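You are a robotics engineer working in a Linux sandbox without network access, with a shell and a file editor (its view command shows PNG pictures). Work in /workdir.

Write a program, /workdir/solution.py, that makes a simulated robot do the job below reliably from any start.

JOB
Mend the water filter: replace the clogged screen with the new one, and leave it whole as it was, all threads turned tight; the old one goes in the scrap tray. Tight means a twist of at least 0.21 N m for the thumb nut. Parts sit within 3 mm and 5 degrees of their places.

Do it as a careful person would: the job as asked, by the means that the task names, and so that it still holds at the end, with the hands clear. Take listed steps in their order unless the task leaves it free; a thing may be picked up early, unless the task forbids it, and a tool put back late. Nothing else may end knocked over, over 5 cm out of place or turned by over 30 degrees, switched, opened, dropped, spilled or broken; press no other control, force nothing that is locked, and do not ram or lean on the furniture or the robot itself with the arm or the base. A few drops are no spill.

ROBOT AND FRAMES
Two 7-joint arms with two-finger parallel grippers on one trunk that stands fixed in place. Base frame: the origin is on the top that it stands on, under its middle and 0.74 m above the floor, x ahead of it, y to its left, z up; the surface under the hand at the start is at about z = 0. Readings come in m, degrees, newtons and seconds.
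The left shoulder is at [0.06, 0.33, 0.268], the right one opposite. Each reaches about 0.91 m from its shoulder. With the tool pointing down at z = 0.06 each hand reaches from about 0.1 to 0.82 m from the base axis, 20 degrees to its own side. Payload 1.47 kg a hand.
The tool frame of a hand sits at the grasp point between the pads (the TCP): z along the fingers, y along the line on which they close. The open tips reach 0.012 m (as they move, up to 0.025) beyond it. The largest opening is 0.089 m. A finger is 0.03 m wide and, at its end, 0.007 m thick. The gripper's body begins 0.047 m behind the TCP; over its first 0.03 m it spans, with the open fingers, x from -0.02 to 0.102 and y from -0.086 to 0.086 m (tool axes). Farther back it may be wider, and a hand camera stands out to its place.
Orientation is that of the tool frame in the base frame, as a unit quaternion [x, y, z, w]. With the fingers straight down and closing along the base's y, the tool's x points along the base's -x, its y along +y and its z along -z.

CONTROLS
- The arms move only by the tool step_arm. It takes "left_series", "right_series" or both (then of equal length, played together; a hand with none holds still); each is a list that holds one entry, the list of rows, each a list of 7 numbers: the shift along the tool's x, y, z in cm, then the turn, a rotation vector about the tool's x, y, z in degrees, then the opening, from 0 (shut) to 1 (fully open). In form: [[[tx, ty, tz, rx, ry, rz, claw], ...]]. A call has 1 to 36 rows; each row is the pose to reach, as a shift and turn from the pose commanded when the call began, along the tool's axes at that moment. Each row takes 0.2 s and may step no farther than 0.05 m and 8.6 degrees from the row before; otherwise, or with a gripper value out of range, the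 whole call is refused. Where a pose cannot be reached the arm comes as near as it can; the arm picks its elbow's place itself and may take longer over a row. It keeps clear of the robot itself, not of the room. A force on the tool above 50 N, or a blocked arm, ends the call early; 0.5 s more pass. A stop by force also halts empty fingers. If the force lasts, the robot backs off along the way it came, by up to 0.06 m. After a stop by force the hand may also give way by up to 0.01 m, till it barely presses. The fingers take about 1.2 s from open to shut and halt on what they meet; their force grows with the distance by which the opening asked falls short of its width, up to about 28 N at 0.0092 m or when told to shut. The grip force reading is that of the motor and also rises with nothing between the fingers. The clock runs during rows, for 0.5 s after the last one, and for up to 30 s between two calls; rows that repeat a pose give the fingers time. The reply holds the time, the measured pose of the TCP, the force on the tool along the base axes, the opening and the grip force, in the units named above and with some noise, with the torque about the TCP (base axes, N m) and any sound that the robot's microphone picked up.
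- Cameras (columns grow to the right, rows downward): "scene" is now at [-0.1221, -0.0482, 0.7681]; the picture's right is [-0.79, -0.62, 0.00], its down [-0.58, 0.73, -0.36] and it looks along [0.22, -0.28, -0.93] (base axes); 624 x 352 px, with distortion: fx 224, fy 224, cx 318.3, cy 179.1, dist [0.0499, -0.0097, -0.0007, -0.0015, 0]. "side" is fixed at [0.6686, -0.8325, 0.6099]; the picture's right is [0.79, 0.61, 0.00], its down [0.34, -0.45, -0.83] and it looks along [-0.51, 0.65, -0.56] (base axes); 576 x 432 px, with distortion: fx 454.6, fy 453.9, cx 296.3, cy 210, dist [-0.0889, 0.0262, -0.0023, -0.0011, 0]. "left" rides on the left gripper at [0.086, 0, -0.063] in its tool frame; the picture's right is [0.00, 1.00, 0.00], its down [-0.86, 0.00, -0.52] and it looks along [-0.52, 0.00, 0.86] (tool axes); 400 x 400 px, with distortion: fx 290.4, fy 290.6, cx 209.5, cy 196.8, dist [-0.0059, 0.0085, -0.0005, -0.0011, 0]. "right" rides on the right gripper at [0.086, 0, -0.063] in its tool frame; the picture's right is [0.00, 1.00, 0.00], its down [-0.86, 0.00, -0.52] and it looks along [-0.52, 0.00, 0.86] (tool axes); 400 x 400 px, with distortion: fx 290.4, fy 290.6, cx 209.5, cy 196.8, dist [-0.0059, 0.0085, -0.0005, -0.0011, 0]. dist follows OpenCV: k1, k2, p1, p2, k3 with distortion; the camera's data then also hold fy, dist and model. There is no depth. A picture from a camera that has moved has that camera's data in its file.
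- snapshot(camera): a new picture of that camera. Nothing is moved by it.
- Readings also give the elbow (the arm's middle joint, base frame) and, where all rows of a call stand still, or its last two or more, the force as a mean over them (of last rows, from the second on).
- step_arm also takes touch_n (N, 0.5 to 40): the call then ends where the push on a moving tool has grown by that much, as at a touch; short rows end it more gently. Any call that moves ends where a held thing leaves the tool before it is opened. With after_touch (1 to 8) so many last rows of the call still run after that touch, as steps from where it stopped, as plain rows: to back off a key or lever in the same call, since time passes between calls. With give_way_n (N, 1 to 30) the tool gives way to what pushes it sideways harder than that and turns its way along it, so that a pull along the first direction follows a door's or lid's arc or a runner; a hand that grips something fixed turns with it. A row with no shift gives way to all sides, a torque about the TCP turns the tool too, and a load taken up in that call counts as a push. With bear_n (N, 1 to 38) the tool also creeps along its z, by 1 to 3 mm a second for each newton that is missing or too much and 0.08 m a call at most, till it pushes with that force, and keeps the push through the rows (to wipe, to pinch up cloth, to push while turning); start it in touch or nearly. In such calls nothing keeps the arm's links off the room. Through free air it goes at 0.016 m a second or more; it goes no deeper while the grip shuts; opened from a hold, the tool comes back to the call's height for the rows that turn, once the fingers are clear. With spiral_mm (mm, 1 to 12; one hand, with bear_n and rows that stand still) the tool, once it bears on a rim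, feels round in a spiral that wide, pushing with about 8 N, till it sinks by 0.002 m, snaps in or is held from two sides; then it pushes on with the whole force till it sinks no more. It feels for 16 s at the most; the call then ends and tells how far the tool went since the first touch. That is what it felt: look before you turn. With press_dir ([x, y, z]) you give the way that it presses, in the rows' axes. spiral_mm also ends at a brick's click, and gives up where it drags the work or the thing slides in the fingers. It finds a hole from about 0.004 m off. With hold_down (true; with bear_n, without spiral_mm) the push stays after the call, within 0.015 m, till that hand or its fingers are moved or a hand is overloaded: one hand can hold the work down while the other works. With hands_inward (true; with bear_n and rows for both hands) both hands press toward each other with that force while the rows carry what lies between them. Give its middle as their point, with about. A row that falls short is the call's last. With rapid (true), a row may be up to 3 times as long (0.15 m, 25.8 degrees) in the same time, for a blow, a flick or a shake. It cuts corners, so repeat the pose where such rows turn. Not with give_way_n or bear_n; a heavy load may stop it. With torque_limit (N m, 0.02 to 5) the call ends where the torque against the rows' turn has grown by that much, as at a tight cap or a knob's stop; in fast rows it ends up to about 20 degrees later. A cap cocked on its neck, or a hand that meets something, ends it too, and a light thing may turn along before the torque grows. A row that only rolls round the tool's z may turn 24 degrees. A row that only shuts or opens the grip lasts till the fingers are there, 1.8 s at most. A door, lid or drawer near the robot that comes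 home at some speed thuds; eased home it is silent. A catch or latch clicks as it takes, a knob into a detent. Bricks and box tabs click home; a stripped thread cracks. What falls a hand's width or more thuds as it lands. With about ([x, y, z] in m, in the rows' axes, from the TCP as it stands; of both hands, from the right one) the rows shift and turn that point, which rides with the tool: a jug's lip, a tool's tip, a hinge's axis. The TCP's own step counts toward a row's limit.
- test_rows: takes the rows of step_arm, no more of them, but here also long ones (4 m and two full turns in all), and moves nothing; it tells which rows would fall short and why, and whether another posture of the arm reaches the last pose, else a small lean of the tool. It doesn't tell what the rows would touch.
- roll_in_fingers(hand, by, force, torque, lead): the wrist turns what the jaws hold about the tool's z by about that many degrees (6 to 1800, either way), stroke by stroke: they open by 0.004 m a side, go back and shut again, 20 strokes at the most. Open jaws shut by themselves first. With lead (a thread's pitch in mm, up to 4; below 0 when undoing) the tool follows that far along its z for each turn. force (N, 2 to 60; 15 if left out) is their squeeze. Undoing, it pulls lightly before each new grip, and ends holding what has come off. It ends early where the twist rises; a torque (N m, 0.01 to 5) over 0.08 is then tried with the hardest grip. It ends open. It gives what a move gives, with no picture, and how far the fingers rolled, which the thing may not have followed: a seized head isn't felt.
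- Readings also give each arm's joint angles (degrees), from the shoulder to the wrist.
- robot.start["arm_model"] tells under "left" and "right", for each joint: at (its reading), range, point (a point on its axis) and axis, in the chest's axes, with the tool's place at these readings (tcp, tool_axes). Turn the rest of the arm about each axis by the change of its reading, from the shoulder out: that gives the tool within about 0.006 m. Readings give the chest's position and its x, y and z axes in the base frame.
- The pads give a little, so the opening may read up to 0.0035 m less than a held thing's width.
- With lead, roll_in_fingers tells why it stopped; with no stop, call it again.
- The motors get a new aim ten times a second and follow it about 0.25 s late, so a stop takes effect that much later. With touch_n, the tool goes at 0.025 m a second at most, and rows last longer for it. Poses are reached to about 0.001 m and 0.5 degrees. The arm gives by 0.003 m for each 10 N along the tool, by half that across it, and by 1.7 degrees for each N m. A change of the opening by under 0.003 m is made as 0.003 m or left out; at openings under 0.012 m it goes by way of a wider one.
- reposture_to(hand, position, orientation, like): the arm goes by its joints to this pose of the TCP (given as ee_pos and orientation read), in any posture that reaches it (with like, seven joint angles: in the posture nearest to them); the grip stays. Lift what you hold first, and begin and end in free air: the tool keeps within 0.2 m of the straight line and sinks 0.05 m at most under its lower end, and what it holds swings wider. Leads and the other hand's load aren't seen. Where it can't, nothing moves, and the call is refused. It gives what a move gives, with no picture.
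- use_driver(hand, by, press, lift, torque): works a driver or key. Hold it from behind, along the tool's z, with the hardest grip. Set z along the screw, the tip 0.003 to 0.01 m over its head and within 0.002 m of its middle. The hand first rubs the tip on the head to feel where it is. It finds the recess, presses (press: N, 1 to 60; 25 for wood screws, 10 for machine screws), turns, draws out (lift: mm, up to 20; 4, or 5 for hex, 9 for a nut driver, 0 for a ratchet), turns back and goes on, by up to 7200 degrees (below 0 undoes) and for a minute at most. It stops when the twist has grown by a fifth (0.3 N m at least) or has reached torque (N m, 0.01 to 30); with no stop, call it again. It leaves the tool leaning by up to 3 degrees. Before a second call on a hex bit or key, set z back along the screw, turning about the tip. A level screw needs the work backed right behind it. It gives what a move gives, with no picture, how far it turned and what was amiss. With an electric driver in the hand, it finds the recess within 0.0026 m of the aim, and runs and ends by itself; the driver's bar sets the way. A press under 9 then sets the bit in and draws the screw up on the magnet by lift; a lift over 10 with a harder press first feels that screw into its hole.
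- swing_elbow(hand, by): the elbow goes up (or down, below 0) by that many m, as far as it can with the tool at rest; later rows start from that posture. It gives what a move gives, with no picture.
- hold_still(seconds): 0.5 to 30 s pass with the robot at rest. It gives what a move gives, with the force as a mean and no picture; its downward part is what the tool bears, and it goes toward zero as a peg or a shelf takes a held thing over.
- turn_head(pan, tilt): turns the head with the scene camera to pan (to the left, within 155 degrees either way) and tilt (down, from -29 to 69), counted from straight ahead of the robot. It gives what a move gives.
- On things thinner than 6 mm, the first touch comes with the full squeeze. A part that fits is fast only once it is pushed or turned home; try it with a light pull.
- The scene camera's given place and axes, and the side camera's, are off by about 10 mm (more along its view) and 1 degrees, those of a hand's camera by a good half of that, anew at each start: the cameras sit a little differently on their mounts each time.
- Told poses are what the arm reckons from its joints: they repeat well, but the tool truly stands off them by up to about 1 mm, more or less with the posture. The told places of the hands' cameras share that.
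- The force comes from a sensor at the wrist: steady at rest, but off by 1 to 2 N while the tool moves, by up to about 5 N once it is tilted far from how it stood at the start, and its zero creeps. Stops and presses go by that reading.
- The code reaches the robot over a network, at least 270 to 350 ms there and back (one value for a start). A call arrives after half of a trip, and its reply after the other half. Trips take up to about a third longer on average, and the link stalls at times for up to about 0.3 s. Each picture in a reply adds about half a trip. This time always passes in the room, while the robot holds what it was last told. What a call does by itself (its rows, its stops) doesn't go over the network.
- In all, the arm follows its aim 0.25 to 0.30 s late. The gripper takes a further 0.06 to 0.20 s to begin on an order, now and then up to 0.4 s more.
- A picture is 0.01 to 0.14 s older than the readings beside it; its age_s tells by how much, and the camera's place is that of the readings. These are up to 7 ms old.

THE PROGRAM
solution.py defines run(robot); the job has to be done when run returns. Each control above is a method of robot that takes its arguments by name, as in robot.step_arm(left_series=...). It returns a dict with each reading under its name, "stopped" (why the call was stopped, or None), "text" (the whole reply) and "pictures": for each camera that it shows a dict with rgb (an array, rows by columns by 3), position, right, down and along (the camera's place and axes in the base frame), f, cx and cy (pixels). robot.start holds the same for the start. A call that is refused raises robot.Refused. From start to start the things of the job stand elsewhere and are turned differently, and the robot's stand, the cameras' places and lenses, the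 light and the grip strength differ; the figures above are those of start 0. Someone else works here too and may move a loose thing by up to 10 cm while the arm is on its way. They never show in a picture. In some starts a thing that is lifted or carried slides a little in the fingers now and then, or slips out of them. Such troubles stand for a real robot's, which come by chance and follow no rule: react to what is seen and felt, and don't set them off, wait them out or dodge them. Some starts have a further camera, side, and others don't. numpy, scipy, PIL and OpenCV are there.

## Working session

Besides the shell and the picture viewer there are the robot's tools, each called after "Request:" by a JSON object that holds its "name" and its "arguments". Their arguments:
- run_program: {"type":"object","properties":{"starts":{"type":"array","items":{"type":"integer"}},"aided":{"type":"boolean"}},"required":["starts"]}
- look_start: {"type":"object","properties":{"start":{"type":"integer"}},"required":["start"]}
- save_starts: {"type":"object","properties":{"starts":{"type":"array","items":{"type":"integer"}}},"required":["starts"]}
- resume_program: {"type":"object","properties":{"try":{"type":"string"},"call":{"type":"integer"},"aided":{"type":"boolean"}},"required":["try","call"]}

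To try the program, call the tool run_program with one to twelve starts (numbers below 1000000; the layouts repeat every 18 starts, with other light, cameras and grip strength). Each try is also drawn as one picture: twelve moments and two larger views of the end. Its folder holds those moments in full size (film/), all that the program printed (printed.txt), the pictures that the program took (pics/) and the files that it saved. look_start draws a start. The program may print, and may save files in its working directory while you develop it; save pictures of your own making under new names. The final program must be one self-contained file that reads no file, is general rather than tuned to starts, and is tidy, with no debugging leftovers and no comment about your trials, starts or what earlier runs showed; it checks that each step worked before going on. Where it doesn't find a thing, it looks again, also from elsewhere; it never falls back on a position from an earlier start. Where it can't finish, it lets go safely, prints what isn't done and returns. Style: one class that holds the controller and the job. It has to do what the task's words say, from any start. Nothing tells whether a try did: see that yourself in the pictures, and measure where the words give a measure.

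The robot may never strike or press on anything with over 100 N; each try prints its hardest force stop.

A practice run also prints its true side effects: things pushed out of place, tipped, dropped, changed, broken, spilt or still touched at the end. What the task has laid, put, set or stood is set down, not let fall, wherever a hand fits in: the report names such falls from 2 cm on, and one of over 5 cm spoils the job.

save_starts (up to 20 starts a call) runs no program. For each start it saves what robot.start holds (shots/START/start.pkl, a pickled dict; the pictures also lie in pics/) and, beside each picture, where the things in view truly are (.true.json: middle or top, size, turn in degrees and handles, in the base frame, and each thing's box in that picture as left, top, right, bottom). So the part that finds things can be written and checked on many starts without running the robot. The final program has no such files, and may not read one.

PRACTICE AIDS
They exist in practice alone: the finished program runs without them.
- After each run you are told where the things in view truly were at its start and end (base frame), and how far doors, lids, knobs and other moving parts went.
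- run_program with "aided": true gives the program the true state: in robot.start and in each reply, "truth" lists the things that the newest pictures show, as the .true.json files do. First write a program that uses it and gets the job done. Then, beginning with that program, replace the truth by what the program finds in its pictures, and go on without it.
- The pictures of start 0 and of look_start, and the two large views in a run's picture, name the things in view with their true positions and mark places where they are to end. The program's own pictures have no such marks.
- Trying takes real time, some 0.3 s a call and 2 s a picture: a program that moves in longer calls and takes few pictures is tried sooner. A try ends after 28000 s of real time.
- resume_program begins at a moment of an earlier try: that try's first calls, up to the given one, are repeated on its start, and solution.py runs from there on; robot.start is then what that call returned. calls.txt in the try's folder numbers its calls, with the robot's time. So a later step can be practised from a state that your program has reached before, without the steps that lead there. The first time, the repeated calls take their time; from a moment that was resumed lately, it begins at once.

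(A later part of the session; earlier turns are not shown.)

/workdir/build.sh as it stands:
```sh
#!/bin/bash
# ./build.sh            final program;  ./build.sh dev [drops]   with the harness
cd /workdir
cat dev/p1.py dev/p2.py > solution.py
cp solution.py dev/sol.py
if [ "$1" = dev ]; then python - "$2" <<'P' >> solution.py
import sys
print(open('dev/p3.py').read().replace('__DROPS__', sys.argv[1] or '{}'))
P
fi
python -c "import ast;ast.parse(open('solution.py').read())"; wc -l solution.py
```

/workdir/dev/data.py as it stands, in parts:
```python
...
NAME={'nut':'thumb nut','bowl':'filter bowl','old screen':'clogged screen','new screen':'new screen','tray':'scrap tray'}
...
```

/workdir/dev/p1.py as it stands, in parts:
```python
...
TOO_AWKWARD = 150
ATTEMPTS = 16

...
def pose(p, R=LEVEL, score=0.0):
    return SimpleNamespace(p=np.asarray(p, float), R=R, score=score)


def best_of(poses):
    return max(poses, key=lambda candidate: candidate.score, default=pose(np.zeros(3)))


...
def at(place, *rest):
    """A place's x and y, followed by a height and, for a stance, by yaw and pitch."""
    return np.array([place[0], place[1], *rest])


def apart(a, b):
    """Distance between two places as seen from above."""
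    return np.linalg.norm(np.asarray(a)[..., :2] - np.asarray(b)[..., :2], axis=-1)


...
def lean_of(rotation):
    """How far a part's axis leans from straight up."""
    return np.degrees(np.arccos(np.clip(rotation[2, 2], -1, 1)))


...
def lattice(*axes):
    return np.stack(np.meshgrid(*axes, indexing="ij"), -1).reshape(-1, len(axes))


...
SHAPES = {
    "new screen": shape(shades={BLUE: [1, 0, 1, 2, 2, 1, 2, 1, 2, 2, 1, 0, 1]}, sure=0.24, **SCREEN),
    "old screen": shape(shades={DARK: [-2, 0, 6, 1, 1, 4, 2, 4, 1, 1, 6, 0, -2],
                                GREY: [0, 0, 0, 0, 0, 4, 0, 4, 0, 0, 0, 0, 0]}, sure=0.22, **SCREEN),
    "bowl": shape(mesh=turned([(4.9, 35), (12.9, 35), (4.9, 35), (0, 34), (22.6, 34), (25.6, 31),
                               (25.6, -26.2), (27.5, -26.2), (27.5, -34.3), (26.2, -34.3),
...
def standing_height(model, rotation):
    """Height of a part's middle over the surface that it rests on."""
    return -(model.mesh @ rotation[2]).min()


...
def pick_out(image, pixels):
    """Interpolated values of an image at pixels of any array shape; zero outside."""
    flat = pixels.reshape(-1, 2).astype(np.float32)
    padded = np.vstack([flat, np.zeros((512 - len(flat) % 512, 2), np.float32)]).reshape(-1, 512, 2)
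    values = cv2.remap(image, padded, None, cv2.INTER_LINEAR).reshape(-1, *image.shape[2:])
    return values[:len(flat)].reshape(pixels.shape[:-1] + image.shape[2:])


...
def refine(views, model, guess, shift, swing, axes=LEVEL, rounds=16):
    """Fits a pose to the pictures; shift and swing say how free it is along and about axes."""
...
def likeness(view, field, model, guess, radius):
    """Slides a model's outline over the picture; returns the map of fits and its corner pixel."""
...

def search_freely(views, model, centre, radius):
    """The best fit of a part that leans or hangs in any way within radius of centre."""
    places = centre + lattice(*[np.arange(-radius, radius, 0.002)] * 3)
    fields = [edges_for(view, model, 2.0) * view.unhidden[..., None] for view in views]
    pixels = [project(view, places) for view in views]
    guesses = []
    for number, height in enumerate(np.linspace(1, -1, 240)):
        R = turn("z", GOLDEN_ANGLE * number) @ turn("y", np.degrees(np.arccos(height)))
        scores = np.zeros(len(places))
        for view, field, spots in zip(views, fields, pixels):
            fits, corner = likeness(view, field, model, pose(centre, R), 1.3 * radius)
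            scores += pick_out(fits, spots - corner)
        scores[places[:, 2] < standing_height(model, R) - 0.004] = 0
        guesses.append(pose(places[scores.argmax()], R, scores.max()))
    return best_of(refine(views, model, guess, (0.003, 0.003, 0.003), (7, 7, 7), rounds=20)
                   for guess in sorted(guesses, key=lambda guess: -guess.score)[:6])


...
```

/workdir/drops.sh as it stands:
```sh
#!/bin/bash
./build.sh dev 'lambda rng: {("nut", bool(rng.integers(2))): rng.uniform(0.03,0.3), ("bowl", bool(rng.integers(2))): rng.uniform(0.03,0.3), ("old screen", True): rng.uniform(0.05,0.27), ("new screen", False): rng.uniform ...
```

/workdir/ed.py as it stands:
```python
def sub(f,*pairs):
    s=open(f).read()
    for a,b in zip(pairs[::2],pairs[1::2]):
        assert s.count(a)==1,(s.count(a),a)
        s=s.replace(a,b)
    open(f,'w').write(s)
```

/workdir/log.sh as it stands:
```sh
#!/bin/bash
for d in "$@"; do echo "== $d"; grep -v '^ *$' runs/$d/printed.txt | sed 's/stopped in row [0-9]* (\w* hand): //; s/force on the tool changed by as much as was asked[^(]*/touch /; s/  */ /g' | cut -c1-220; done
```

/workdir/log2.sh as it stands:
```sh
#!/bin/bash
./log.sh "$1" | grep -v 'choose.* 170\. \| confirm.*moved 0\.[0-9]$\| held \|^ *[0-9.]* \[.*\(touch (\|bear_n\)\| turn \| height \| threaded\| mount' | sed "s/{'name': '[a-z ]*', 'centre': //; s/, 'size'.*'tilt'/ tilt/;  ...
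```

```bash
cd /workdir && for s in 8 4 1 17 3 12; do ./log2.sh 023_start$s | grep -v "choose\|Done\|slipped out\|SLIP.*None\|tray \[" | cut -c1-130; done
```

```text
== 023_start8
 DROP nut [0.505, 0.235, 0.01] tilt: 180
 examine 11 nut at [226. 29. 175.1] lean 56 az -113 score 0.11 | err [-279. -206. 165.1] tilt 180
Trying again: the nut doesn't sit on the filter.
 sighting 13 nut at [184.3 -46.5 16.4] lean 90 az -144 score 0.24 | err [-320.7 -281.5 6.4] tilt 180
 sighting 16 nut at [503.8 235.7 9.9] lean 0 az 0 score 0.56 | err [-1.2 0.7 -0.1] tilt 180
 examine 19 nut at [505.4 235.3 9.9] lean 180 az 0 score 0.62 | err [ 0.4 0.3 -0.1] tilt 180
 DROP bowl [0.203, 0.065, 0.089] tilt: 5
 examine 22 bowl at [231.3 70.3 27.3] lean 91 az 106 score 0.11 | err [ 28.3 5.3 -61.7] tilt 5
 SLID 23 bowl [-0.6 -0. 20.7] 1 -> [-2.9 -0. 14.1] 3 | true [-2.5 -0.2 14.1] tilt 3 pitch 1
 confirm 25 bowl at [316.5 5.1 34.3] lean 0 az 0 score 0.36 | err [ 0.5 0.1 -0.7] tilt 0 moved 1.2
 DROP old screen [0.205, 0.065, 0.079] tilt: 0
 examine 28 old screen at [207.5 63.7 78.3] lean 175 az -34 score 0.22 | err [ 2.5 -1.3 -0.7] tilt 0
 SLID 29 old screen [ 0.5 -0. 24.3] -4 -> [-1.6 -0. 22.5] 0 | true [-2.1 -0.3 23.2] tilt 4 pitch -4
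 confirm 31 old screen at [ 154.3 -110.6 35. ] lean 0 az 0 score 0.38 | err [ 0.3 -0.6 0. ] tilt 0 moved 1.1
 confirm 38 bowl at [315.6 5.7 34.3] lean 0 az 0 score 0.37 | err [-0.4 0.7 -0.7] tilt 0 moved 1.1
 confirm 39 bowl at [314.9 6.5 34.3] lean 0 az 0 score 0.32 | err [-1.1 1.5 -0.7] tilt 0 moved 1.1
 confirm 46 nut at [317.2 127.4 16.4] lean 90 az 142 score 0.61 | err [ 0.2 0.4 -0.6] tilt 90 moved 3.0
 confirm 52 nut at [334.9 63.9 14.1] lean 44 az -93 score 0.70 | err [-0.1 -0.1 1.1] tilt 44 moved 1.2
 sighting 62 nut at [333.4 114.5 16.4] lean 90 az -30 score 0.50 | err [ 0.4 0.5 -0.6] tilt 90
 examine 65 nut at [333. 114.1 16.4] lean 90 az -28 score 0.55 | err [-0. 0.1 -0.6] tilt 90
 confirm 67 nut at [332.5 114.5 16.4] lean 90 az -29 score 0.59 | err [-0.5 0.5 -0.6] tilt 90 moved 1.0
 confirm 71 nut at [316.5 125.9 14.1] lean 44 az -77 score 0.72 | err [-0.5 -0.1 1.1] tilt 44 moved 1.5
 confirm 77 nut at [315. 126.4 9.9] lean 0 az 0 score 0.73 | err [ 0. 0.4 -0.1] tilt 0 moved 1.4
== 023_start4
 DROP nut [0.24, -0.163, 0.135] tilt: 0
 examine 11 nut at [ 239.6 -163.2 135.9] lean 3 az -79 score 0.68 | err [-0.4 -0.2 0.9] tilt 0
 DROP bowl [0.242, -0.161, 0.089] tilt: 5
 examine 17 bowl at [ 214.9 -119.1 27.3] lean 91 az 30 score 0.14 | err [-27.1 41.9 -61.7] tilt 5
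 SLID 18 bowl [ 0.5 0. 20.3] -0 -> [ 1.9 -0. 13.2] -3 | true [ 2.9 -0.3 13.9] tilt 4 pitch -0
 confirm 20 bowl at [229.8 -12.1 34.3] lean 0 az 0 score 0.36 | err [-0.2 -0.1 -0.7] tilt 0 moved 1.0
 DROP old screen [0.24, -0.163, 0.079] tilt: 0
 examine 23 old screen at [ 242.4 -163.2 78.9] lean 176 az 5 score 0.21 | err [ 2.4 -0.2 -0.1] tilt 0
 confirm 27 new screen at [ 90.5 -66.6 31. ] lean 0 az 0 score 0.38 | err [-0.5 -0.6 -0. ] tilt 0 moved 2.1
== 023_start1
 DROP nut [0.205, 0.165, 0.135] tilt: 0
 examine 11 nut at [205.1 165.4 135.5] lean 1 az -77 score 0.68 | err [0.1 0.4 0.5] tilt 0
 SLID 13 nut [-0.5 -0. 18.8] 0 -> [-2.7 -0. 17.9] 1 | true [-3.1 0.2 18.4] tilt 0 pitch 0
 DROP bowl [0.218, 0.15, 0.126] tilt: 39
 examine 18 bowl at [217.9 150.3 126.1] lean 39 az -48 score 0.26 | err [-0.1 0.3 0.1] tilt 39
 confirm 23 bowl at [326. -5. 34.3] lean 0 az 0 score 0.25 | err [ 1. 0. -0.7] tilt 0 moved 1.0
 DROP old screen [0.205, 0.165, 0.079] tilt: 0
 examine 26 old screen at [205.9 163.1 78.7] lean 5 az 114 score 0.21 | err [ 0.9 -1.9 -0.3] tilt 0
 confirm 35 bowl at [325. -4.3 34.3] lean 0 az 0 score 0.38 | err [-0. 0.7 -0.7] tilt 0 moved 1.0
== 023_start17
 DROP nut [0.205, 0.065, 0.135] tilt: 0
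 examine 11 nut at [206.3 64.5 134.7] lean 2 az 68 score 0.68 | err [ 1.3 -0.5 -0.3] tilt 0
 confirm 14 nut at [317.3 4.5 9.9] lean 0 az 0 score 0.66 | err [ 2.3 -0.5 -0.1] tilt 0 moved 1.3
 DROP bowl [0.205, 0.065, 0.083] tilt: 0
 examine 17 bowl at [227.7 60.3 114.6] lean 95 az 1 score 0.15 | err [22.7 -4.7 31.6] tilt 0
 confirm 19 bowl at [317. 124.2 34.3] lean 0 az 0 score 0.35 | err [ 2. 0.2 -0.7] tilt 0 moved 1.1
 DROP old screen [0.205, 0.065, 0.079] tilt: 0
 examine 22 old screen at [208.4 63.2 78.2] lean 5 az 141 score 0.23 | err [ 3.4 -1.8 -0.8] tilt 0
 SLID 23 old screen [-0.8 -0. 24.2] -4 -> [-2.2 -0. 23.1] 0 | true [-3.4 0.3 23.3] tilt 4 pitch -4
 confirm 25 old screen at [148.3 -94.1 35. ] lean 0 az 0 score 0.37 | err [ 2.3 -1.1 0. ] tilt 0 moved 1.2
 confirm 33 bowl at [315.6 125. 34.3] lean 0 az 0 score 0.38 | err [ 0.6 1. -0.7] tilt 0 moved 1.1
== 023_start3
 DROP nut [0.205, 0.065, 0.135] tilt: 0
 examine 11 nut at [203.5 65.8 135.1] lean 0 az -121 score 0.67 | err [-1.5 0.8 0.1] tilt 0
 confirm 14 nut at [313.5 6.5 9.9] lean 0 az 0 score 0.65 | err [-1.5 1.5 -0.1] tilt 0 moved 1.2
 DROP bowl [0.204, 0.065, 0.083] tilt: 0
 examine 17 bowl at [224.6 61.1 117.1] lean 100 az 1 score 0.15 | err [20.6 -3.9 34.1] tilt 0
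 DROP old screen [0.205, 0.065, 0.079] tilt: 0
 examine 22 old screen at [205.7 63.8 78.6] lean 5 az 148 score 0.21 | err [ 0.7 -1.2 -0.4] tilt 0
 confirm 26 new screen at [180.2 216.8 31. ] lean 0 az 0 score 0.37 | err [-0.8 0.8 0. ] tilt 0 moved 1.5
 SLID 33 bowl [ 0.1 0. 20.5] 0 -> [ 0.8 0. 22.7] 0 | true [ 1.8 -0.2 23.2] tilt 0 pitch -0
 confirm 35 nut at [314.1 5.7 9.9] lean 0 az 0 score 0.61 | err [-0.9 0.7 -0.1] tilt 0 moved 1.0
== 023_start12
 DROP nut [0.426, -0.111, 0.013] tilt: 44
 examine 11 nut at [ 250.4 -203.4 171.8] lean 73 az 19 score 0.12 | err [-175.6 -92.4 158.8] tilt 44
Trying again: the nut doesn't sit on the filter.
 sighting 13 nut at [ 344.7 -109.7 16.4] lean 90 az -21 score 0.23 | err [-81.3 1.3 3.4] tilt 44
 sighting 16 nut at [ 423.2 -110.2 14.1] lean 44 az -110 score 0.67 | err [-2.8 0.8 1.1] tilt 44
 examine 19 nut at [ 424.9 -110.2 14.1] lean 44 az -107 score 0.59 | err [-1.1 0.8 1.1] tilt 44
 DROP bowl [0.241, -0.163, 0.083] tilt: 0
 examine 22 bowl at [ 262.9 -194.4 68.6] lean 122 az 111 score 0.12 | err [ 21.9 -31.4 -14.4] tilt 0
 confirm 24 bowl at [278.7 -41.3 34.3] lean 0 az 0 score 0.35 | err [-1.3 0.7 -0.7] tilt 0 moved 1.2
 DROP old screen [0.24, -0.163, 0.079] tilt: 0
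 examine 27 old screen at [ 241.6 -161.9 78.2] lean 176 az 8 score 0.19 | err [ 1.6 1.1 -0.8] tilt 0
 confirm 29 old screen at [ 301.2 -323.5 35. ] lean 0 az 0 score 0.35 | err [-0.8 1.5 0. ] tilt 0 moved 1.1
 SLID 42 nut [-2.2 0. 21.3] 44 -> [-3.8 -0. 26.3] 41 | true [-2.7 -0.5 22. ] tilt 44 pitch 0
 confirm 44 nut at [245.4 16.1 9.9] lean 0 az 0 score 0.72 | err [-0.6 0.1 -0.1] tilt 0 moved 4.5
 confirm 45 nut at [244.4 16.3 9.9] lean 0 az 0 score 0.68 | err [-1.6 0.3 -0.1] tilt 0 moved 1.0
 SLID 48 nut [ 0.1 -0. 18.9] 0 -> [-0.7 -0. 19.8] 5 | true [-0.3 0.6 19.7] tilt 0 pitch 0
```

```bash
cd /workdir && ./log.sh 023_start8 | sed -n '/Done: fit the bowl/,$p' | grep -v "choose.* 16[0-9]\.[0-9]* " | cut -c1-140
```

```text
Done: fit the bowl.
 choose nut [489.7 230.3 27.6 18. 60. ] rel 31 cost 111 awk 8 tests 1
 confirm 41 nut at [504.8 235.3 9.9] lean 180 az 0 score 0.69 | err [-0.2 0.3 -0.1] tilt 180 moved 0.6
 confirm 42 nut at [504.8 235.5 9.9] lean 180 az 0 score 0.65 | err [-0.2 0.5 -0.1] tilt 180 moved 0.2
 confirm 43 nut at [504.9 235.7 9.9] lean 180 az 0 score 0.58 | err [-0.1 0.7 -0.1] tilt 180 moved 0.2
 held 44 nut [-6.8 0. 22.9] -120 -> [-6.8 0. 22.9] -120 | true [-7.2 0.1 22.7] tilt 120 pitch -0
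 choose nut [328.8 114.2 32.9 -38.8 -30. ] rel 0 cost 4 awk 0 tests 1
 held 45 nut [-6.8 0. 22.9] -120 -> [-6.8 0. 22.9] -120 | true [-7.4 -0.2 23.7] tilt 90 pitch -30
 799.8 [329.5 113.8 32.5 -38.8 -30. ] F [1.2, -0.6, 1.0] w 0.032 ['touch_n'] the touch ([0.315, 0.125, 0.016], 90)
 confirm 46 nut at [317.2 127.4 16.4] lean 90 az 142 score 0.61 | err [ 0.2 0.4 -0.6] tilt 90 moved 3.0
 choose nut [ 314.6 129.4 35.4 -218. 0. ] rel -180 cost 40 awk 4 tests 1
 confirm 47 nut at [317.3 126.5 16.4] lean 90 az 141 score 0.60 | err [ 0.3 -0.5 -0.6] tilt 90 moved 0.9
 confirm 48 nut at [317. 126.1 16.4] lean 90 az 140 score 0.67 | err [ 0. -0.9 -0.6] tilt 90 moved 0.5
 confirm 49 nut at [317.2 125.8 16.4] lean 90 az 141 score 0.61 | err [ 0.2 -1.2 -0.6] tilt 90 moved 0.4
 held 50 nut [-3.3 -0. 18.2] 90 -> [-3.3 -0. 18.2] 90 | true [-2.4 0.7 18.1] tilt 90 pitch 0
 choose nut [335.1 75.8 29.2 -88.9 45.7] rel -46 cost 4 awk 1 tests 1
 held 51 nut [-3.3 -0. 18.2] 90 -> [-3.3 -0. 18.2] 90 | true [-2.3 -0.5 18.2] tilt 44 pitch 46
 876.5 [334.9 75.4 28.1 -88.9 45.7] F [0.7, -1.0, 1.3] w 0.0323 ['touch_n'] the touch ([0.336, 0.064, 0.014], 44)
 confirm 52 nut at [334.9 63.9 14.1] lean 44 az -93 score 0.70 | err [-0.1 -0.1 1.1] tilt 44 moved 1.2
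 choose nut [334.8 61.6 35.5 -92.7 0. ] rel -48 cost 4 awk 1 tests 1
 confirm 53 nut at [335.6 63.5 14.1] lean 44 az -90 score 0.73 | err [ 0.6 -0.5 1.1] tilt 44 moved 0.7
 confirm 54 nut at [335.2 63.3 14.1] lean 44 az -87 score 0.70 | err [ 0.2 -0.7 1.1] tilt 44 moved 0.5
 confirm 55 nut at [335.3 63.4 14.1] lean 44 az -90 score 0.57 | err [ 0.3 -0.6 1.1] tilt 44 moved 0.2
 held 56 nut [-2.6 0. 21.6] 44 -> [-2.6 0. 21.6] 44 | true [-3. -0.1 22.5] tilt 45 pitch -0
 choose nut [313.9 138. 27.3 -83.8 43.9] rel -47 cost 104 awk 1 tests 1
 held 57 nut [-2.6 0. 21.6] 44 -> [-2.6 0. 21.6] 44 | true [-1.9 -0.3 22.3] tilt 2 pitch 43
 942.6 [314.4 137.6 28.5 -83.8 43.9] F [0.8, -0.6, 1.7] w 0.0327 ['touch_n'] the touch ([0.316, 0.124, 0.011], 1)
 confirm 58 nut at [315.9 124.8 9.9] lean 0 az 0 score 0.73 | err [-0.1 -0.2 -0.1] tilt 0 moved 0.6
 choose nut [315.9 124.8 28.4 -38.7 0. ] rel 0 cost 0 awk 0 tests 1
 confirm 59 nut at [316.5 125. 9.9] lean 0 az 0 score 0.69 | err [ 0.5 0. -0.1] tilt 0 moved 0.6
 confirm 60 nut at [316.1 124.7 9.9] lean 0 az 0 score 0.65 | err [ 0.1 -0.3 -0.1] tilt 0 moved 0.5
 confirm 61 nut at [315.7 125. 9.9] lean 0 az 0 score 0.59 | err [-0.3 -0. -0.1] tilt 0 moved 0.5
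 SLIP nut ('nut', False) after 2.0 s at [315.1 125.5 93.2 -38.7 0. ] from [315.8 125.1 28.4] the held thing left the tool; the commanded pos
Trying again: the nut slipped out of the fingers.
 sighting 62 nut at [333.4 114.5 16.4] lean 90 az -30 score 0.50 | err [ 0.4 0.5 -0.6] tilt 90
 examine 65 nut at [333. 114.1 16.4] lean 90 az -28 score 0.55 | err [-0. 0.1 -0.6] tilt 90
 choose nut [335.9 112.6 35.4 -27.9 0. ] rel 10 cost 40 awk 0 tests 1
 confirm 66 nut at [333.5 114.3 16.4] lean 90 az -30 score 0.57 | err [ 0.5 0.3 -0.6] tilt 90 moved 0.6
 confirm 67 nut at [332.5 114.5 16.4] lean 90 az -29 score 0.59 | err [-0.5 0.5 -0.6] tilt 90 moved 1.0
 confirm 68 nut at [332. 114.4 16.4] lean 90 az -29 score 0.52 | err [-1. 0.4 -0.6] tilt 90 moved 0.5
 held 69 nut [-3. 0. 18.9] 90 -> [-3. 0. 18.9] 90 | true [-3.4 0.7 18.6] tilt 90 pitch 0
 choose nut [314.1 136.4 29.5 -83.8 45.8] rel -46 cost 104 awk 1 tests 1
 held 70 nut [-3. 0. 18.9] 90 -> [-3. 0. 18.9] 90 | true [-3.1 0. 18.8] tilt 44 pitch 46
 1075.6 [314.2 137. 29.2 -83.8 45.8] F [0.8, -0.5, 1.4] w 0.032 ['touch_n'] the touch ([0.316, 0.126, 0.014], 44)
 confirm 71 nut at [316.5 125.9 14.1] lean 44 az -77 score 0.72 | err [-0.5 -0.1 1.1] tilt 44 moved 1.5
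 choose nut [317. 123.7 35.5 -77.3 0. ] rel -39 cost 4 awk 1 tests 1
 confirm 72 nut at [317. 125.9 14.1] lean 44 az -78 score 0.73 | err [-0. -0.1 1.1] tilt 44 moved 0.5
 confirm 73 nut at [316.9 126.4 14.1] lean 44 az -82 score 0.70 | err [-0.1 0.4 1.1] tilt 44 moved 0.5
 confirm 74 nut at [316.3 125.8 14.1] lean 44 az -75 score 0.58 | err [-0.7 -0.2 1.1] tilt 44 moved 0.8
 held 75 nut [-2.3 -0. 21.3] 44 -> [-2.3 -0. 21.3] 44 | true [-1.8 0.5 21.6] tilt 45 pitch -0
 choose nut [313.9 138.1 26.8 -83.8 44.1] rel -47 cost 104 awk 1 tests 1
 held 76 nut [-2.3 -0. 21.3] 44 -> [-2.3 -0. 21.3] 44 | true [-1.6 -0. 21.9] tilt 1 pitch 44
 1140.8 [313.4 138.3 28.6 -83.8 44.1] F [1.3, -0.4, 1.4] w 0.0327 ['touch_n'] the touch ([0.315, 0.125, 0.011], 1)
 confirm 77 nut at [315. 126.4 9.9] lean 0 az 0 score 0.73 | err [ 0. 0.4 -0.1] tilt 0 moved 1.4
 choose nut [315. 126.4 28.4 -8.6 0. ] rel 30 cost 0 awk 1 tests 1
 confirm 78 nut at [315.1 126.8 9.9] lean 0 az 0 score 0.68 | err [ 0.1 0.8 -0.1] tilt 0 moved 0.4
 confirm 79 nut at [315.1 126.4 9.9] lean 0 az 0 score 0.62 | err [ 0.1 0.4 -0.1] tilt 0 moved 0.4
 confirm 80 nut at [314.6 126.5 9.9] lean 0 az 0 score 0.54 | err [-0.4 0.5 -0.1] tilt 0 moved 0.5
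 held 81 nut [-0.2 -0. 17.8] 0 -> [-0.2 -0. 17.8] 0 | true [-0.3 0.2 17.4] tilt 0 pitch 0
 1194.4 [205.3 65.2 152.8 10.7 0.3] F [1.0, -0.1, 0.7] w 0.0323 ['touch_n'] the touch ([0.205, 0.065, 0.135], 0)
 1197.1 [205.3 65.2 152.8 10.7 0.3] F [0.5, 3.9, 4.1] w 0.032 ['bear_n'] ([0.205, 0.065, 0.135], 0)
 threaded nut missing -0.0
 turn 1358.8 the twist at the wrist rose to the torque asked for [ 205.6 64.9 146.1 -176.7 0.2] 0.0479 [0.205, 0.065, 0.128]
 height 82 nut 0.128 [0.205, 0.065, 0.128]
Done: tighten the nut.
```

```bash
cd /workdir && sed -i 's/^ATTEMPTS = 16/ATTEMPTS = 20/' dev/p1.py && ./drops.sh
```

```text
1400 solution.py
```

Request:
{"name": "run_program", "arguments": {"starts": [1,17,4,2,5,9], "aided": true}}

```text
start 1: the program ran to its end; ended at 1363 s after 349 calls; force stops 0; side effects: none; picture: runs/024_start1/film.png
truly, at the start (base frame, m): new screen middle [0.082, 0.121, 0.031], turned -163.0 degrees; filter bowl middle [0.205, 0.165, 0.083], turned -90.0 degrees; thumb nut middle [0.205, 0.165, 0.128], turned -90.0 degrees; clogged screen middle [0.205, 0.165, 0.079], turned -90.0 degrees; scrap tray top [0.177, -0.018, 0.004], turned -82.0 degrees; leaflet middle [0.486, 0.127, 0.133], turned -79.0 degrees; scrap tray middle [0.177, -0.018, 0.015], turned -82.0 degrees
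truly, at the end (base frame, m): new screen middle [0.205, 0.165, 0.079], turned -149.0 degrees; filter bowl middle [0.206, 0.165, 0.083], turned -97.0 degrees; thumb nut middle [0.205, 0.165, 0.128], turned -114.0 degrees; clogged screen middle [0.177, -0.022, 0.035], turned -117.0 degrees; scrap tray top [0.177, -0.018, 0.004], turned -82.0 degrees; scrap tray middle [0.177, -0.018, 0.015], turned -82.0 degrees; leaflet middle [0.486, 0.127, 0.133], turned -79.0 degrees

start 17: the program ran to its end; ended at 598 s after 131 calls; force stops 0; side effects: filter clogged was dropped, not set down; picture: runs/024_start17/film.png
truly, at the start (base frame, m): new screen middle [0.064, 0.089, 0.031], turned -166.0 degrees; filter bowl middle [0.205, 0.065, 0.083], turned -90.0 degrees; thumb nut middle [0.205, 0.065, 0.128], turned -90.0 degrees; clogged screen middle [0.205, 0.065, 0.079], turned -90.0 degrees; scrap tray top [0.146, -0.096, 0.004], turned -113.0 degrees; leaflet middle [0.526, 0.147, 0.133], turned -82.0 degrees
truly, at the end (base frame, m): new screen middle [0.063, 0.091, 0.031], turned -165.0 degrees; filter bowl middle [0.315, 0.004, 0.035], turned -80.0 degrees; thumb nut middle [0.207, -0.204, 0.01], turned 154.0 degrees; clogged screen middle [0.074, 0.056, 0.018], turned 122.0 degrees; scrap tray top [0.147, -0.097, 0.004], turned -114.0 degrees; scrap tray middle [0.147, -0.097, 0.015], turned -114.0 degrees

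start 4: the program ran to its end; ended at 863 s after 392 calls; force stops 0; side effects: none; picture: runs/024_start4/film.png
truly, at the start (base frame, m): new screen middle [0.091, -0.066, 0.031], turned -67.0 degrees; filter bowl middle [0.24, -0.163, 0.083], turned -45.0 degrees; thumb nut middle [0.24, -0.163, 0.128], turned -45.0 degrees; clogged screen middle [0.24, -0.163, 0.079], turned -45.0 degrees; scrap tray top [0.443, -0.311, 0.004], turned -32.0 degrees; leaflet middle [0.462, 0.018, 0.133], turned -38.0 degrees; scrap tray middle [0.443, -0.311, 0.015], turned -32.0 degrees
truly, at the end (base frame, m): new screen middle [0.091, -0.066, 0.031], turned -67.0 degrees; filter bowl middle [0.23, -0.014, 0.035], turned -73.0 degrees; thumb nut middle [0.381, -0.155, 0.01], turned 136.0 degrees; clogged screen middle [0.321, -0.395, 0.022], turned 76.0 degrees; scrap tray top [0.291, -0.432, 0.004], turned -14.0 degrees; scrap tray middle [0.291, -0.432, 0.015], turned -14.0 degrees

start 2: the program ran to its end; ended at 1908 s after 761 calls; force stops 0; side effects: none; picture: runs/024_start2/film.png
truly, at the start (base frame, m): new screen middle [0.095, 0.086, 0.031], turned -38.0 degrees; filter bowl middle [0.205, 0.065, 0.083], turned -90.0 degrees; thumb nut middle [0.205, 0.065, 0.128], turned -90.0 degrees; clogged screen middle [0.205, 0.065, 0.079], turned -90.0 degrees; scrap tray top [0.117, -0.168, 0.004], turned -111.0 degrees; leaflet middle [0.545, 0.022, 0.133], turned -95.0 degrees
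truly, at the end (base frame, m): new screen middle [0.208, 0.066, 0.081], turned 84.0 degrees; filter bowl middle [0.213, 0.067, 0.099], turned -94.0 degrees; thumb nut middle [0.315, 0.004, 0.01], turned 173.0 degrees; clogged screen middle [0.115, -0.171, 0.035], turned -83.0 degrees; scrap tray top [0.119, -0.168, 0.004], turned -112.0 degrees; leaflet middle [0.545, 0.022, 0.133], turned -95.0 degrees

start 5: the program ran to its end; ended at 1611 s after 437 calls; force stops 0; side effects: none; picture: runs/024_start5/film.png
truly, at the start (base frame, m): new screen middle [0.403, 0.366, 0.031], turned -159.0 degrees; filter bowl middle [0.262, 0.184, 0.083], turned -135.0 degrees; thumb nut middle [0.262, 0.184, 0.128], turned -135.0 degrees; clogged screen middle [0.262, 0.184, 0.079], turned -135.0 degrees; scrap tray top [0.068, 0.133, 0.004], turned -142.0 degrees; leaflet middle [0.504, 0.105, 0.133], turned -151.0 degrees
truly, at the end (base frame, m): new screen middle [0.262, 0.183, 0.079], turned 113.0 degrees; filter bowl middle [0.262, 0.183, 0.083], turned -36.0 degrees; thumb nut middle [0.262, 0.184, 0.128], turned 160.0 degrees; clogged screen middle [0.067, 0.105, 0.022], turned -148.0 degrees; scrap tray top [0.07, 0.127, 0.004], turned -142.0 degrees; leaflet middle [0.505, 0.105, 0.133], turned -151.0 degrees; scrap tray middle [0.07, 0.127, 0.015], turned -142.0 degrees

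start 9: the program ran to its end; ended at 1417 s after 376 calls; force stops 0; side effects: none; picture: runs/024_start9/film.png
truly, at the start (base frame, m): new screen middle [0.11, -0.077, 0.031], turned -124.0 degrees; filter bowl middle [0.24, -0.163, 0.083], turned -45.0 degrees; thumb nut middle [0.24, -0.163, 0.128], turned -45.0 degrees; clogged screen middle [0.24, -0.163, 0.079], turned -45.0 degrees; scrap tray top [0.39, -0.346, 0.004], turned -16.0 degrees; leaflet middle [0.485, -0.053, 0.133], turned -34.0 degrees; scrap tray middle [0.39, -0.346, 0.015], turned -16.0 degrees
truly, at the end (base frame, m): new screen middle [0.241, -0.162, 0.079], turned 148.0 degrees; filter bowl middle [0.241, -0.162, 0.083], turned -1.0 degrees; thumb nut middle [0.24, -0.163, 0.128], turned 33.0 degrees; clogged screen middle [0.392, -0.349, 0.035], turned -84.0 degrees; scrap tray top [0.39, -0.346, 0.004], turned -16.0 degrees; leaflet middle [0.485, -0.053, 0.133], turned -34.0 degrees; scrap tray middle [0.39, -0.346, 0.015], turned -16.0 degrees
```

```bash
cd /workdir && ./log2.sh 024_start17 | sed -n '/Done: take the bowl/,$p' | cut -c1-130; ./log2.sh 024_start4 | sed -n '/Done: take the bowl/,$p' | grep -v "choose.* 1[67][0-9]\.[0-9]* " | cut -c1-130; ./log.sh 024_start2 | sed -n '/Done: fit the new/,$p' | grep -v "choose.* 1[67][0-9]\.[0-9]* \|confirm" | head -42 | cut -c1-150
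```

```text
Done: take the bowl off.
 choose old screen [ 147.9 -100.8 58.9 -78.5 -0.5] rel 0 cost 0 awk 0 tests 1
 DROP old screen [0.074, 0.056, 0.018] tilt: 90
 SLIP old screen ('old screen', True) after 16.9 s at [168.1 -40.3 210. -78.6 -0.3] from [205.9 65.9 102.7] None 0.048
Trying again: the old screen slipped out of the fingers.
 sighting 21 old screen at [ 92.2 -109.3 18. ] lean 90 az 67 score 0.35 | err [ 18.2 -165.3 -0. ] tilt 90
 choose old screen [ 72.6 -105.5 168. -190.8 0. ] rel -102 cost 2 awk 2 tests 1
 choose old screen [ 93.7 -129.2 168. -85.8 0. ] rel 0 cost 2 awk 0 tests 1
 choose old screen [ 111.1 -102.7 168. 19.2 0. ] rel 102 cost 2 awk 2 tests 1
 examine 24 old screen at [ 98.8 -105.6 29.3] lean 93 az -113 score 0.20 | err [ 24.8 -161.6 11.3] tilt 90
 sighting 27 old screen at [88.2 40.8 18. ] lean 90 az 45 score 0.25 | err [ 14.2 -15.2 -0. ] tilt 90
 choose old screen [ -4.5 117. 168. -219.4 0. ] rel -113 cost 18 awk 3 tests 2
 choose old screen [109.3 -15.4 168. -69.4 0. ] rel 12 cost 9 awk 1 tests 1
 choose old screen [106.9 47.8 168. 20.6 0. ] rel 101 cost 2 awk 2 tests 1
 examine 30 old screen at [75.5 54.6 18. ] lean 90 az 33 score 0.27 | err [ 1.5 -1.4 -0. ] tilt 90
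Stopping: the hand has no way to get at the old screen. Not done: scrap the old screen, fit the new screen, fit the bowl, tighten 
Done: take the bowl off.
 choose old screen [ 446.1 -312.4 59.2 2.6 0. ] rel -0 cost 0 awk 0 tests 1
 DROP old screen [0.484, -0.286, 0.022] tilt: 90
 SLIP old screen ('old screen', True) after 18.2 s at [ 352.3 -245.7 208.5 2.4 0.1] from [ 239.9 -162.5 103. ] None 0.0475
Trying again: the old screen slipped out of the fingers.
 sighting 26 old screen at [ 365.4 -321.4 18. ] lean 90 az 155 score 0.31 | err [-118.6 -35.4 -4. ] tilt 90
 examine 29 old screen at [ 377.1 -346.9 26. ] lean 72 az -122 score 0.22 | err [-106.9 -60.9 4. ] tilt 90
 sighting 32 old screen at [ 489.1 -287.3 18. ] lean 90 az 150 score 0.39 | err [ 5.1 -1.3 -4. ] tilt 90
 examine 35 old screen at [ 483. -286.4 22. ] lean 90 az 148 score 0.49 | err [-1. -0.4 -0. ] tilt 90
 choose old screen [ 483. -286.4 41. -32.3 0. ] rel -38 cost 0 awk 1 tests 1
 confirm 36 old screen at [ 483. -285.4 22. ] lean 90 az 147 score 0.49 | err [-1. 0.6 -0. ] tilt 90 moved 1.0
 choose old screen [ 445.7 -312.4 41.6 2.6 -0. ] rel -0 cost 0 awk 0 tests 1
 choose old screen [ 383.3 -430.8 41.6 -17.3 -0. ] rel 0 cost 0 awk 0 tests 1
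 choose old screen [ 306.2 -515.9 41.6 -37.1 -0. ] rel 0 cost 0 awk 0 tests 1
 choose old screen [ 73.6 -78.9 41.6 -48.1 -0. ] rel -135 cost 15 awk 20 tests 1
 choose old screen [ -78.3 -105.5 41.6 256.6 -0. ] rel 135 cost 0 awk 3 tests 1
Stopping: the hand has no way to get at the old screen. Not done: scrap the old screen, fit the new screen, fit the bowl, tighten 
 choose old screen [ 319.9 -392.9 37.6 -13.6 -0. ] rel -0 cost 7 awk 0 tests 1
 confirm 48 old screen at [ 318. -394.4 18. ] lean 90 az 167 score 0.50 | err [-3. 0.6 -4. ] tilt 90 moved 2.4
Done: fit the new screen.
 choose bowl [315.7 124.1 54.3 -38.8 0. ] rel 0 cost 0 awk 0 tests 1
 DROP bowl {'name': 'filter bowl', 'centre': [0.213, 0.067, 0.099], 'size': [0.055, 0.055, 0.07], 'yaw': -94.0, 'tilt': 19, 'foot_top_z': [0.055, 0.14
 SLIP bowl ('bowl', False) after 12.8 s at [210.6 66.8 210.1 -58.8 0. ] from [314.6 123.7 54.8] None 0.064
Trying again: the bowl slipped out of the fingers.
 choose bowl [ 186.5 59.7 253. -166.2 0. ] rel -101 cost 2 awk 2 tests 1
 choose bowl [215.5 46.9 253. -61.2 0. ] rel 0 cost 2 awk 0 tests 1
 choose bowl [220.3 78.3 253. 43.8 0. ] rel 101 cost 2 awk 2 tests 1
 examine 82 bowl at [221.4 61.5 89.9] lean 101 az 0 score 0.17 | err [ 8.4 -5.5 -9.1] tilt 19
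 1231.6 [206.2 63.8 142.5 -61.2 0. ] F [-1.5, 0.7, 1.2] w 0.076 ['touch_n'] the touch 
Trying again: the bowl doesn't sit on the filter.
 sighting 83 bowl at [173.5 55.5 27.3] lean 91 az 61 score 0.10 | err [-39.5 -11.5 -71.7] tilt 19
 sighting 86 bowl at [ 129.9 -178.8 27.3] lean 91 az -28 score 0.23 | err [ -83.1 -245.8 -71.7] tilt 19
 examine 89 bowl at [ 107.3 -190.4 47.6] lean 97 az 67 score 0.19 | err [-105.7 -257.4 -51.4] tilt 19
 sighting 89 bowl at [ 88.4 -181.1 27.3] lean 91 az 154 score 0.18 | err [-124.6 -248.1 -71.7] tilt 19
 examine 92 bowl at [ 106.8 -185.1 37.4] lean 116 az 67 score 0.17 | err [-106.2 -252.1 -61.6] tilt 19
 sighting 92 bowl at [245.4 68.4 27.3] lean 91 az -146 score 0.12 | err [ 32.4 1.4 -71.7] tilt 19
 sighting 92 bowl at [247.4 62.9 27.3] lean 91 az -166 score 0.11 | err [ 34.4 -4.1 -71.7] tilt 19
 sighting 93 bowl at [468.3 -84.3 27.3] lean 91 az 172 score 0.22 | err [ 255.3 -151.3 -71.7] tilt 19
 examine 96 bowl at [464.3 -68.4 46.3] lean 112 az 176 score 0.15 | err [ 251.3 -135.4 -52.7] tilt 19
 sighting 96 bowl at [ 460.7 -155.3 27.3] lean 91 az 161 score 0.21 | err [ 247.7 -222.3 -71.7] tilt 19
 examine 97 bowl at [ 445.7 -173.9 27.3] lean 91 az 175 score 0.14 | err [ 232.7 -240.9 -71.7] tilt 19
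 sighting 97 bowl at [ 460.7 -155.5 27.3] lean 91 az 161 score 0.21 | err [ 247.7 -222.5 -71.7] tilt 19
 sighting 97 bowl at [ 459.6 -154.2 27.3] lean 91 az 159 score 0.21 | err [ 246.6 -221.2 -71.7] tilt 19
 sighting 98 bowl at [283.8 475.2 27.3] lean 91 az 176 score 0.17 | err [ 70.8 408.2 -71.7] tilt 19
 examine 101 bowl at [281.9 452.7 27.3] lean 91 az 179 score 0.08 | err [ 68.9 385.7 -71.7] tilt 19
 sighting 101 bowl at [474.6 63.2 27.3] lean 91 az 130 score 0.16 | err [261.6 -3.8 -71.7] tilt 19
 examine 104 bowl at [480.9 77.8 27.3] lean 91 az -4 score 0.12 | err [267.9 10.8 -71.7] tilt 19
 sighting 104 bowl at [344.5 486.6 27.3] lean 91 az -6 score 0.16 | err [131.5 419.6 -71.7] tilt 19
 examine 107 bowl at [343.5 530.8 31.8] lean 80 az -0 score 0.10 | err [130.5 463.8 -67.2] tilt 19
 sighting 107 bowl at [344.1 370.6 27.3] lean 91 az -5 score 0.13 | err [131.1 303.6 -71.7] tilt 19
 sighting 108 bowl at [212.3 559.4 27.3] lean 91 az 2 score 0.23 | err [ -0.7 492.4 -71.7] tilt 19
 examine 111 bowl at [215.3 569.1 3. ] lean 112 az -0 score 0.13 | err [ 2.3 502.1 -96. ] tilt 19
 sighting 111 bowl at [210.8 423.1 27.3] lean 91 az 3 score 0.19 | err [ -2.2 356.1 -71.7] tilt 19
 examine 114 bowl at [154.8 398.4 30.8] lean 71 az -180 score 0.15 | err [-58.2 331.4 -68.2] tilt 19
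 sighting 114 bowl at [149.1 333.8 27.3] lean 91 az -178 score 0.18 | err [-63.9 266.8 -71.7] tilt 19
 examine 117 bowl at [144.8 336.5 21.4] lean 95 az 179 score 0.14 | err [-68.2 269.5 -77.6] tilt 19
 sighting 117 bowl at [149.8 467.1 27.3] lean 91 az -179 score 0.17 | err [-63.2 400.1 -71.7] tilt 19
 examine 120 bowl at [155. 496.7 34.5] lean 73 az 179 score 0.18 | err [-58. 429.7 -64.5] tilt 19
 sighting 121 bowl at [143.3 334.6 27.3] lean 91 az 178 score 0.20 | err [-69.7 267.6 -71.7] tilt 19
 sighting 121 bowl at [143.8 329.1 27.3] lean 91 az 178 score 0.20 | err [-69.2 262.1 -71.7] tilt 19
 sighting 121 bowl at [-106.5 168.2 27.3] lean 91 az 90 score 0.16 | err [-319.5 101.2 -71.7] tilt 19
```

```bash
cd /workdir && cat > /tmp/e.py <<'E'
from ed import sub
sub('dev/p1.py','''def search_freely(views, model, centre, radius):
    """The best fit of a part that leans or hangs in any way within radius of centre."""
    places = centre + lattice(*[np.arange(-radius, radius, 0.002)] * 3)
''','''def search_freely(views, model, centre, possible, radius=0.04):
    """The best fit near centre of a part that leans or hangs in any way that is possible(places, R)."""
    places = centre + lattice(*[np.arange(-radius, radius, 0.002)] * 3)
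''','''        scores = np.zeros(len(places))
        for view, field, spots in zip(views, fields, pixels):
            fits, corner = likeness(view, field, model, pose(centre, R), 1.3 * radius)
            scores += pick_out(fits, spots - corner)
        scores[places[:, 2] < standing_height(model, R) - 0.004] = 0
        guesses.append(pose(places[scores.argmax()], R, scores.max()))
    return best_of(refine(views, model, guess, (0.003, 0.003, 0.003), (7, 7, 7), rounds=20)
                   for guess in sorted(guesses, key=lambda guess: -guess.score)[:6])
''','''        allowed, scores = np.flatnonzero(possible(places, R)), 0
        if len(allowed) and len(views) > 1:
            for view, field, spots in zip(views, fields, pixels):
                fits, corner = likeness(view, field, model, pose(centre, R), 1.3 * radius)
                scores += pick_out(fits, spots[allowed] - corner)
            guesses.append(pose(places[allowed[scores.argmax()]], R, scores.max()))
    fits = [refine(views, model, guess, (0.003, 0.003, 0.003), (7, 7, 7), rounds=20)
            for guess in sorted(guesses, key=lambda guess: -guess.score)[:6]]
    return best_of(fit for fit in fits if possible(fit.p, fit.R))
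''')
E
PYTHONPATH=. python /tmp/e.py; ./build.sh >/dev/null
./log.sh 024_start4 | grep -n " w 0.0[34]" | tail -3 | cut -c1-120
cat runs/0[12]*/printed.txt | grep -o " w 0.0[0-9]* \['touch_n'\].*(\[" | awk '{printf "%.3f\n",$2}' | sort | uniq -c | tr '\n' ';'
cat > /tmp/a.py <<'E'
import os; os.environ['OMP_NUM_THREADS']='1'; os.environ['OPENBLAS_NUM_THREADS']='1'
import sys; sys.path.insert(0,'dev')
from data import *
from multiprocessing import Pool
cv2.setNumThreads(1)
np.set_printoptions(precision=1,suppress=True)
def job(a):
    r,n,name=a; r='runs/'+r
    v=[view(r,k) for k in (n,n+1,n+2)]; ax=v[0].d['axis']; m=SHAPES[name]
    t=v[-1].d['T'][NAME[name]]
    hangs=lambda places,R: (lean_of(R)<60)&(apart(places+m.mesh[...,2].min()*R[:,2],ax)<0.009)
    t0=time.time(); g=search_freely(v,m,at(ax,m.fitted_z+0.02),hangs)
    return f"{r} {n} {name} score {g.score:.2f} err {1000*(g.p-t['centre'])} lean {lean_of(g.R):.0f} true {t['tilt']} z {g.p[2]:.3f} {time.time()-t0:.0f}s"
J=[('024_start2',80,'bowl'),('023_start8',20,'bowl'),('023_start4',15,'bowl'),('023_start1',16,'bowl'),('023_start17',15,'bowl'),('023_start3',15,'bowl'),('023_start12',20,'bowl'),('021_start3006',15,'bowl')]
J+=[(f'022_start{s}',n,'bowl') for s,n in ((3006,12),(3007,12),(3011,11),(3012,11),(3013,11),(3015,11),(3006,37),(3007,46),(3011,36),(3012,36),(3013,36),(3015,42),(3006,17),(3007,19),(3011,29),(3012,29))]
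J+=[(f'022_start{s}',n,'old screen') for s,n in ((3006,17),(3007,19),(3013,16),(3006,23),(3007,25))]
with Pool(2) as p: print('\n'.join(p.map(job,J)))
E
echo; python /tmp/a.py
```

```text
37: 486.9 [226. -21.1 40.3 61.8 17.9] F [-0.6, -0.1, 0.4] w 0.0499 ['touch_n'] the touch ([0.23, -0.013, 0.036], 1)
71: 852.1 [ 320.2 -393.1 42.2 -13.6 -0. ] F [0.0, 0.1, 2.1] w 0.0396 ['touch_n'] the touch ([0.321, -0.395, 0.022], 90)
      6 0.020;     65 0.032;     32 0.033;      1 0.034;     73 0.035;     62 0.036;      1 0.040;     24 0.050;     21 0.051;     59 0.052;      6 0.062;      2 0.070;
runs/024_start2 80 bowl score 0.25 err [ 0.2 -0.9 -0.1] lean 19 true 19 z 0.099 3s
runs/023_start8 20 bowl score 0.12 err [22.9 -7.1 39.3] lean 55 true 5 z 0.128 3s
runs/023_start4 15 bowl score 0.12 err [  3.1 -16.2  44.4] lean 31 true 5 z 0.133 3s
runs/023_start1 16 bowl score 0.26 err [-0.1  0.3  0.1] lean 39 true 39 z 0.126 3s
runs/023_start17 15 bowl score 0.13 err [22.7 -7.4 37.7] lean 55 true 0 z 0.121 3s
runs/023_start3 15 bowl score 0.11 err [15.5 -7.7 37.7] lean 42 true 0 z 0.121 3s
runs/023_start12 20 bowl score 0.12 err [-6.7 -1.1 -1.4] lean 18 true 0 z 0.082 3s
runs/021_start3006 15 bowl score 0.29 err [-0.6  0.1 -0.2] lean 44 true 44 z 0.126 3s
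runs/022_start3006 12 bowl score 0.17 err [ 0.3 -0.6  0.5] lean 0 true 0 z 0.083 3s
runs/022_start3007 12 bowl score 0.12 err [23.3 -6.  38.1] lean 57 true 0 z 0.121 3s
runs/022_start3011 11 bowl score 0.17 err [ 1.6 -2.   1.2] lean 4 true 0 z 0.084 3s
runs/022_start3012 11 bowl score 0.17 err [ 0.1 -0.3 -0.2] lean 0 true 0 z 0.083 3s
runs/022_start3013 11 bowl score 0.17 err [2.3 0.2 1. ] lean 4 true 0 z 0.084 3s
runs/022_start3015 11 bowl score 0.16 err [2.1 1.7 0.9] lean 4 true 0 z 0.084 3s
runs/022_start3006 37 bowl score 0.17 err [-0.2 -0.3  0.1] lean 0 true 0 z 0.083 3s
runs/022_start3007 46 bowl score 0.15 err [19.3 -2.1 32.1] lean 48 true 0 z 0.115 3s
runs/022_start3011 36 bowl score 0.16 err [ 0.5 -0.2  0.1] lean 0 true 0 z 0.083 3s
runs/022_start3012 36 bowl score 0.18 err [-0.2 -0.3 -0.5] lean 1 true 0 z 0.082 3s
runs/022_start3013 36 bowl score 0.12 err [-9.1  1.2 -9.6] lean 29 true 0 z 0.073 3s
runs/022_start3015 42 bowl score 0.17 err [2.  1.  0.9] lean 4 true 0 z 0.084 3s
runs/022_start3006 17 bowl score 0.12 err [-81.2 174.4  66.1] lean 22 true 0 z 0.101 3s
runs/022_start3007 19 bowl score 0.13 err [-92.2 -73.1  56.5] lean 42 true 0 z 0.092 3s
runs/022_start3011 29 bowl score 0.14 err [-157.2  -66.6   68.2] lean 23 true 0 z 0.103 3s
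runs/022_start3012 29 bowl score 0.13 err [-102.3 -213.1   63.6] lean 40 true 0 z 0.099 3s
runs/022_start3006 17 old screen score 0.22 err [ 2.4 -1.  -0.4] lean 4 true 0 z 0.079 3s
runs/022_start3007 19 old screen score 0.19 err [ 2.1 -2.5 -1.4] lean 6 true 0 z 0.078 3s
runs/022_start3013 16 old screen score 0.17 err [ 1.6 -4.5  0.6] lean 8 true 0 z 0.080 3s
runs/022_start3006 23 old screen score 0.13 err [-204.2  122.7   24.7] lean 25 true 0 z 0.060 3s
runs/022_start3007 25 old screen score 0.16 err [ 23.2 194.6  25.1] lean 23 true 0 z 0.060 3s
```

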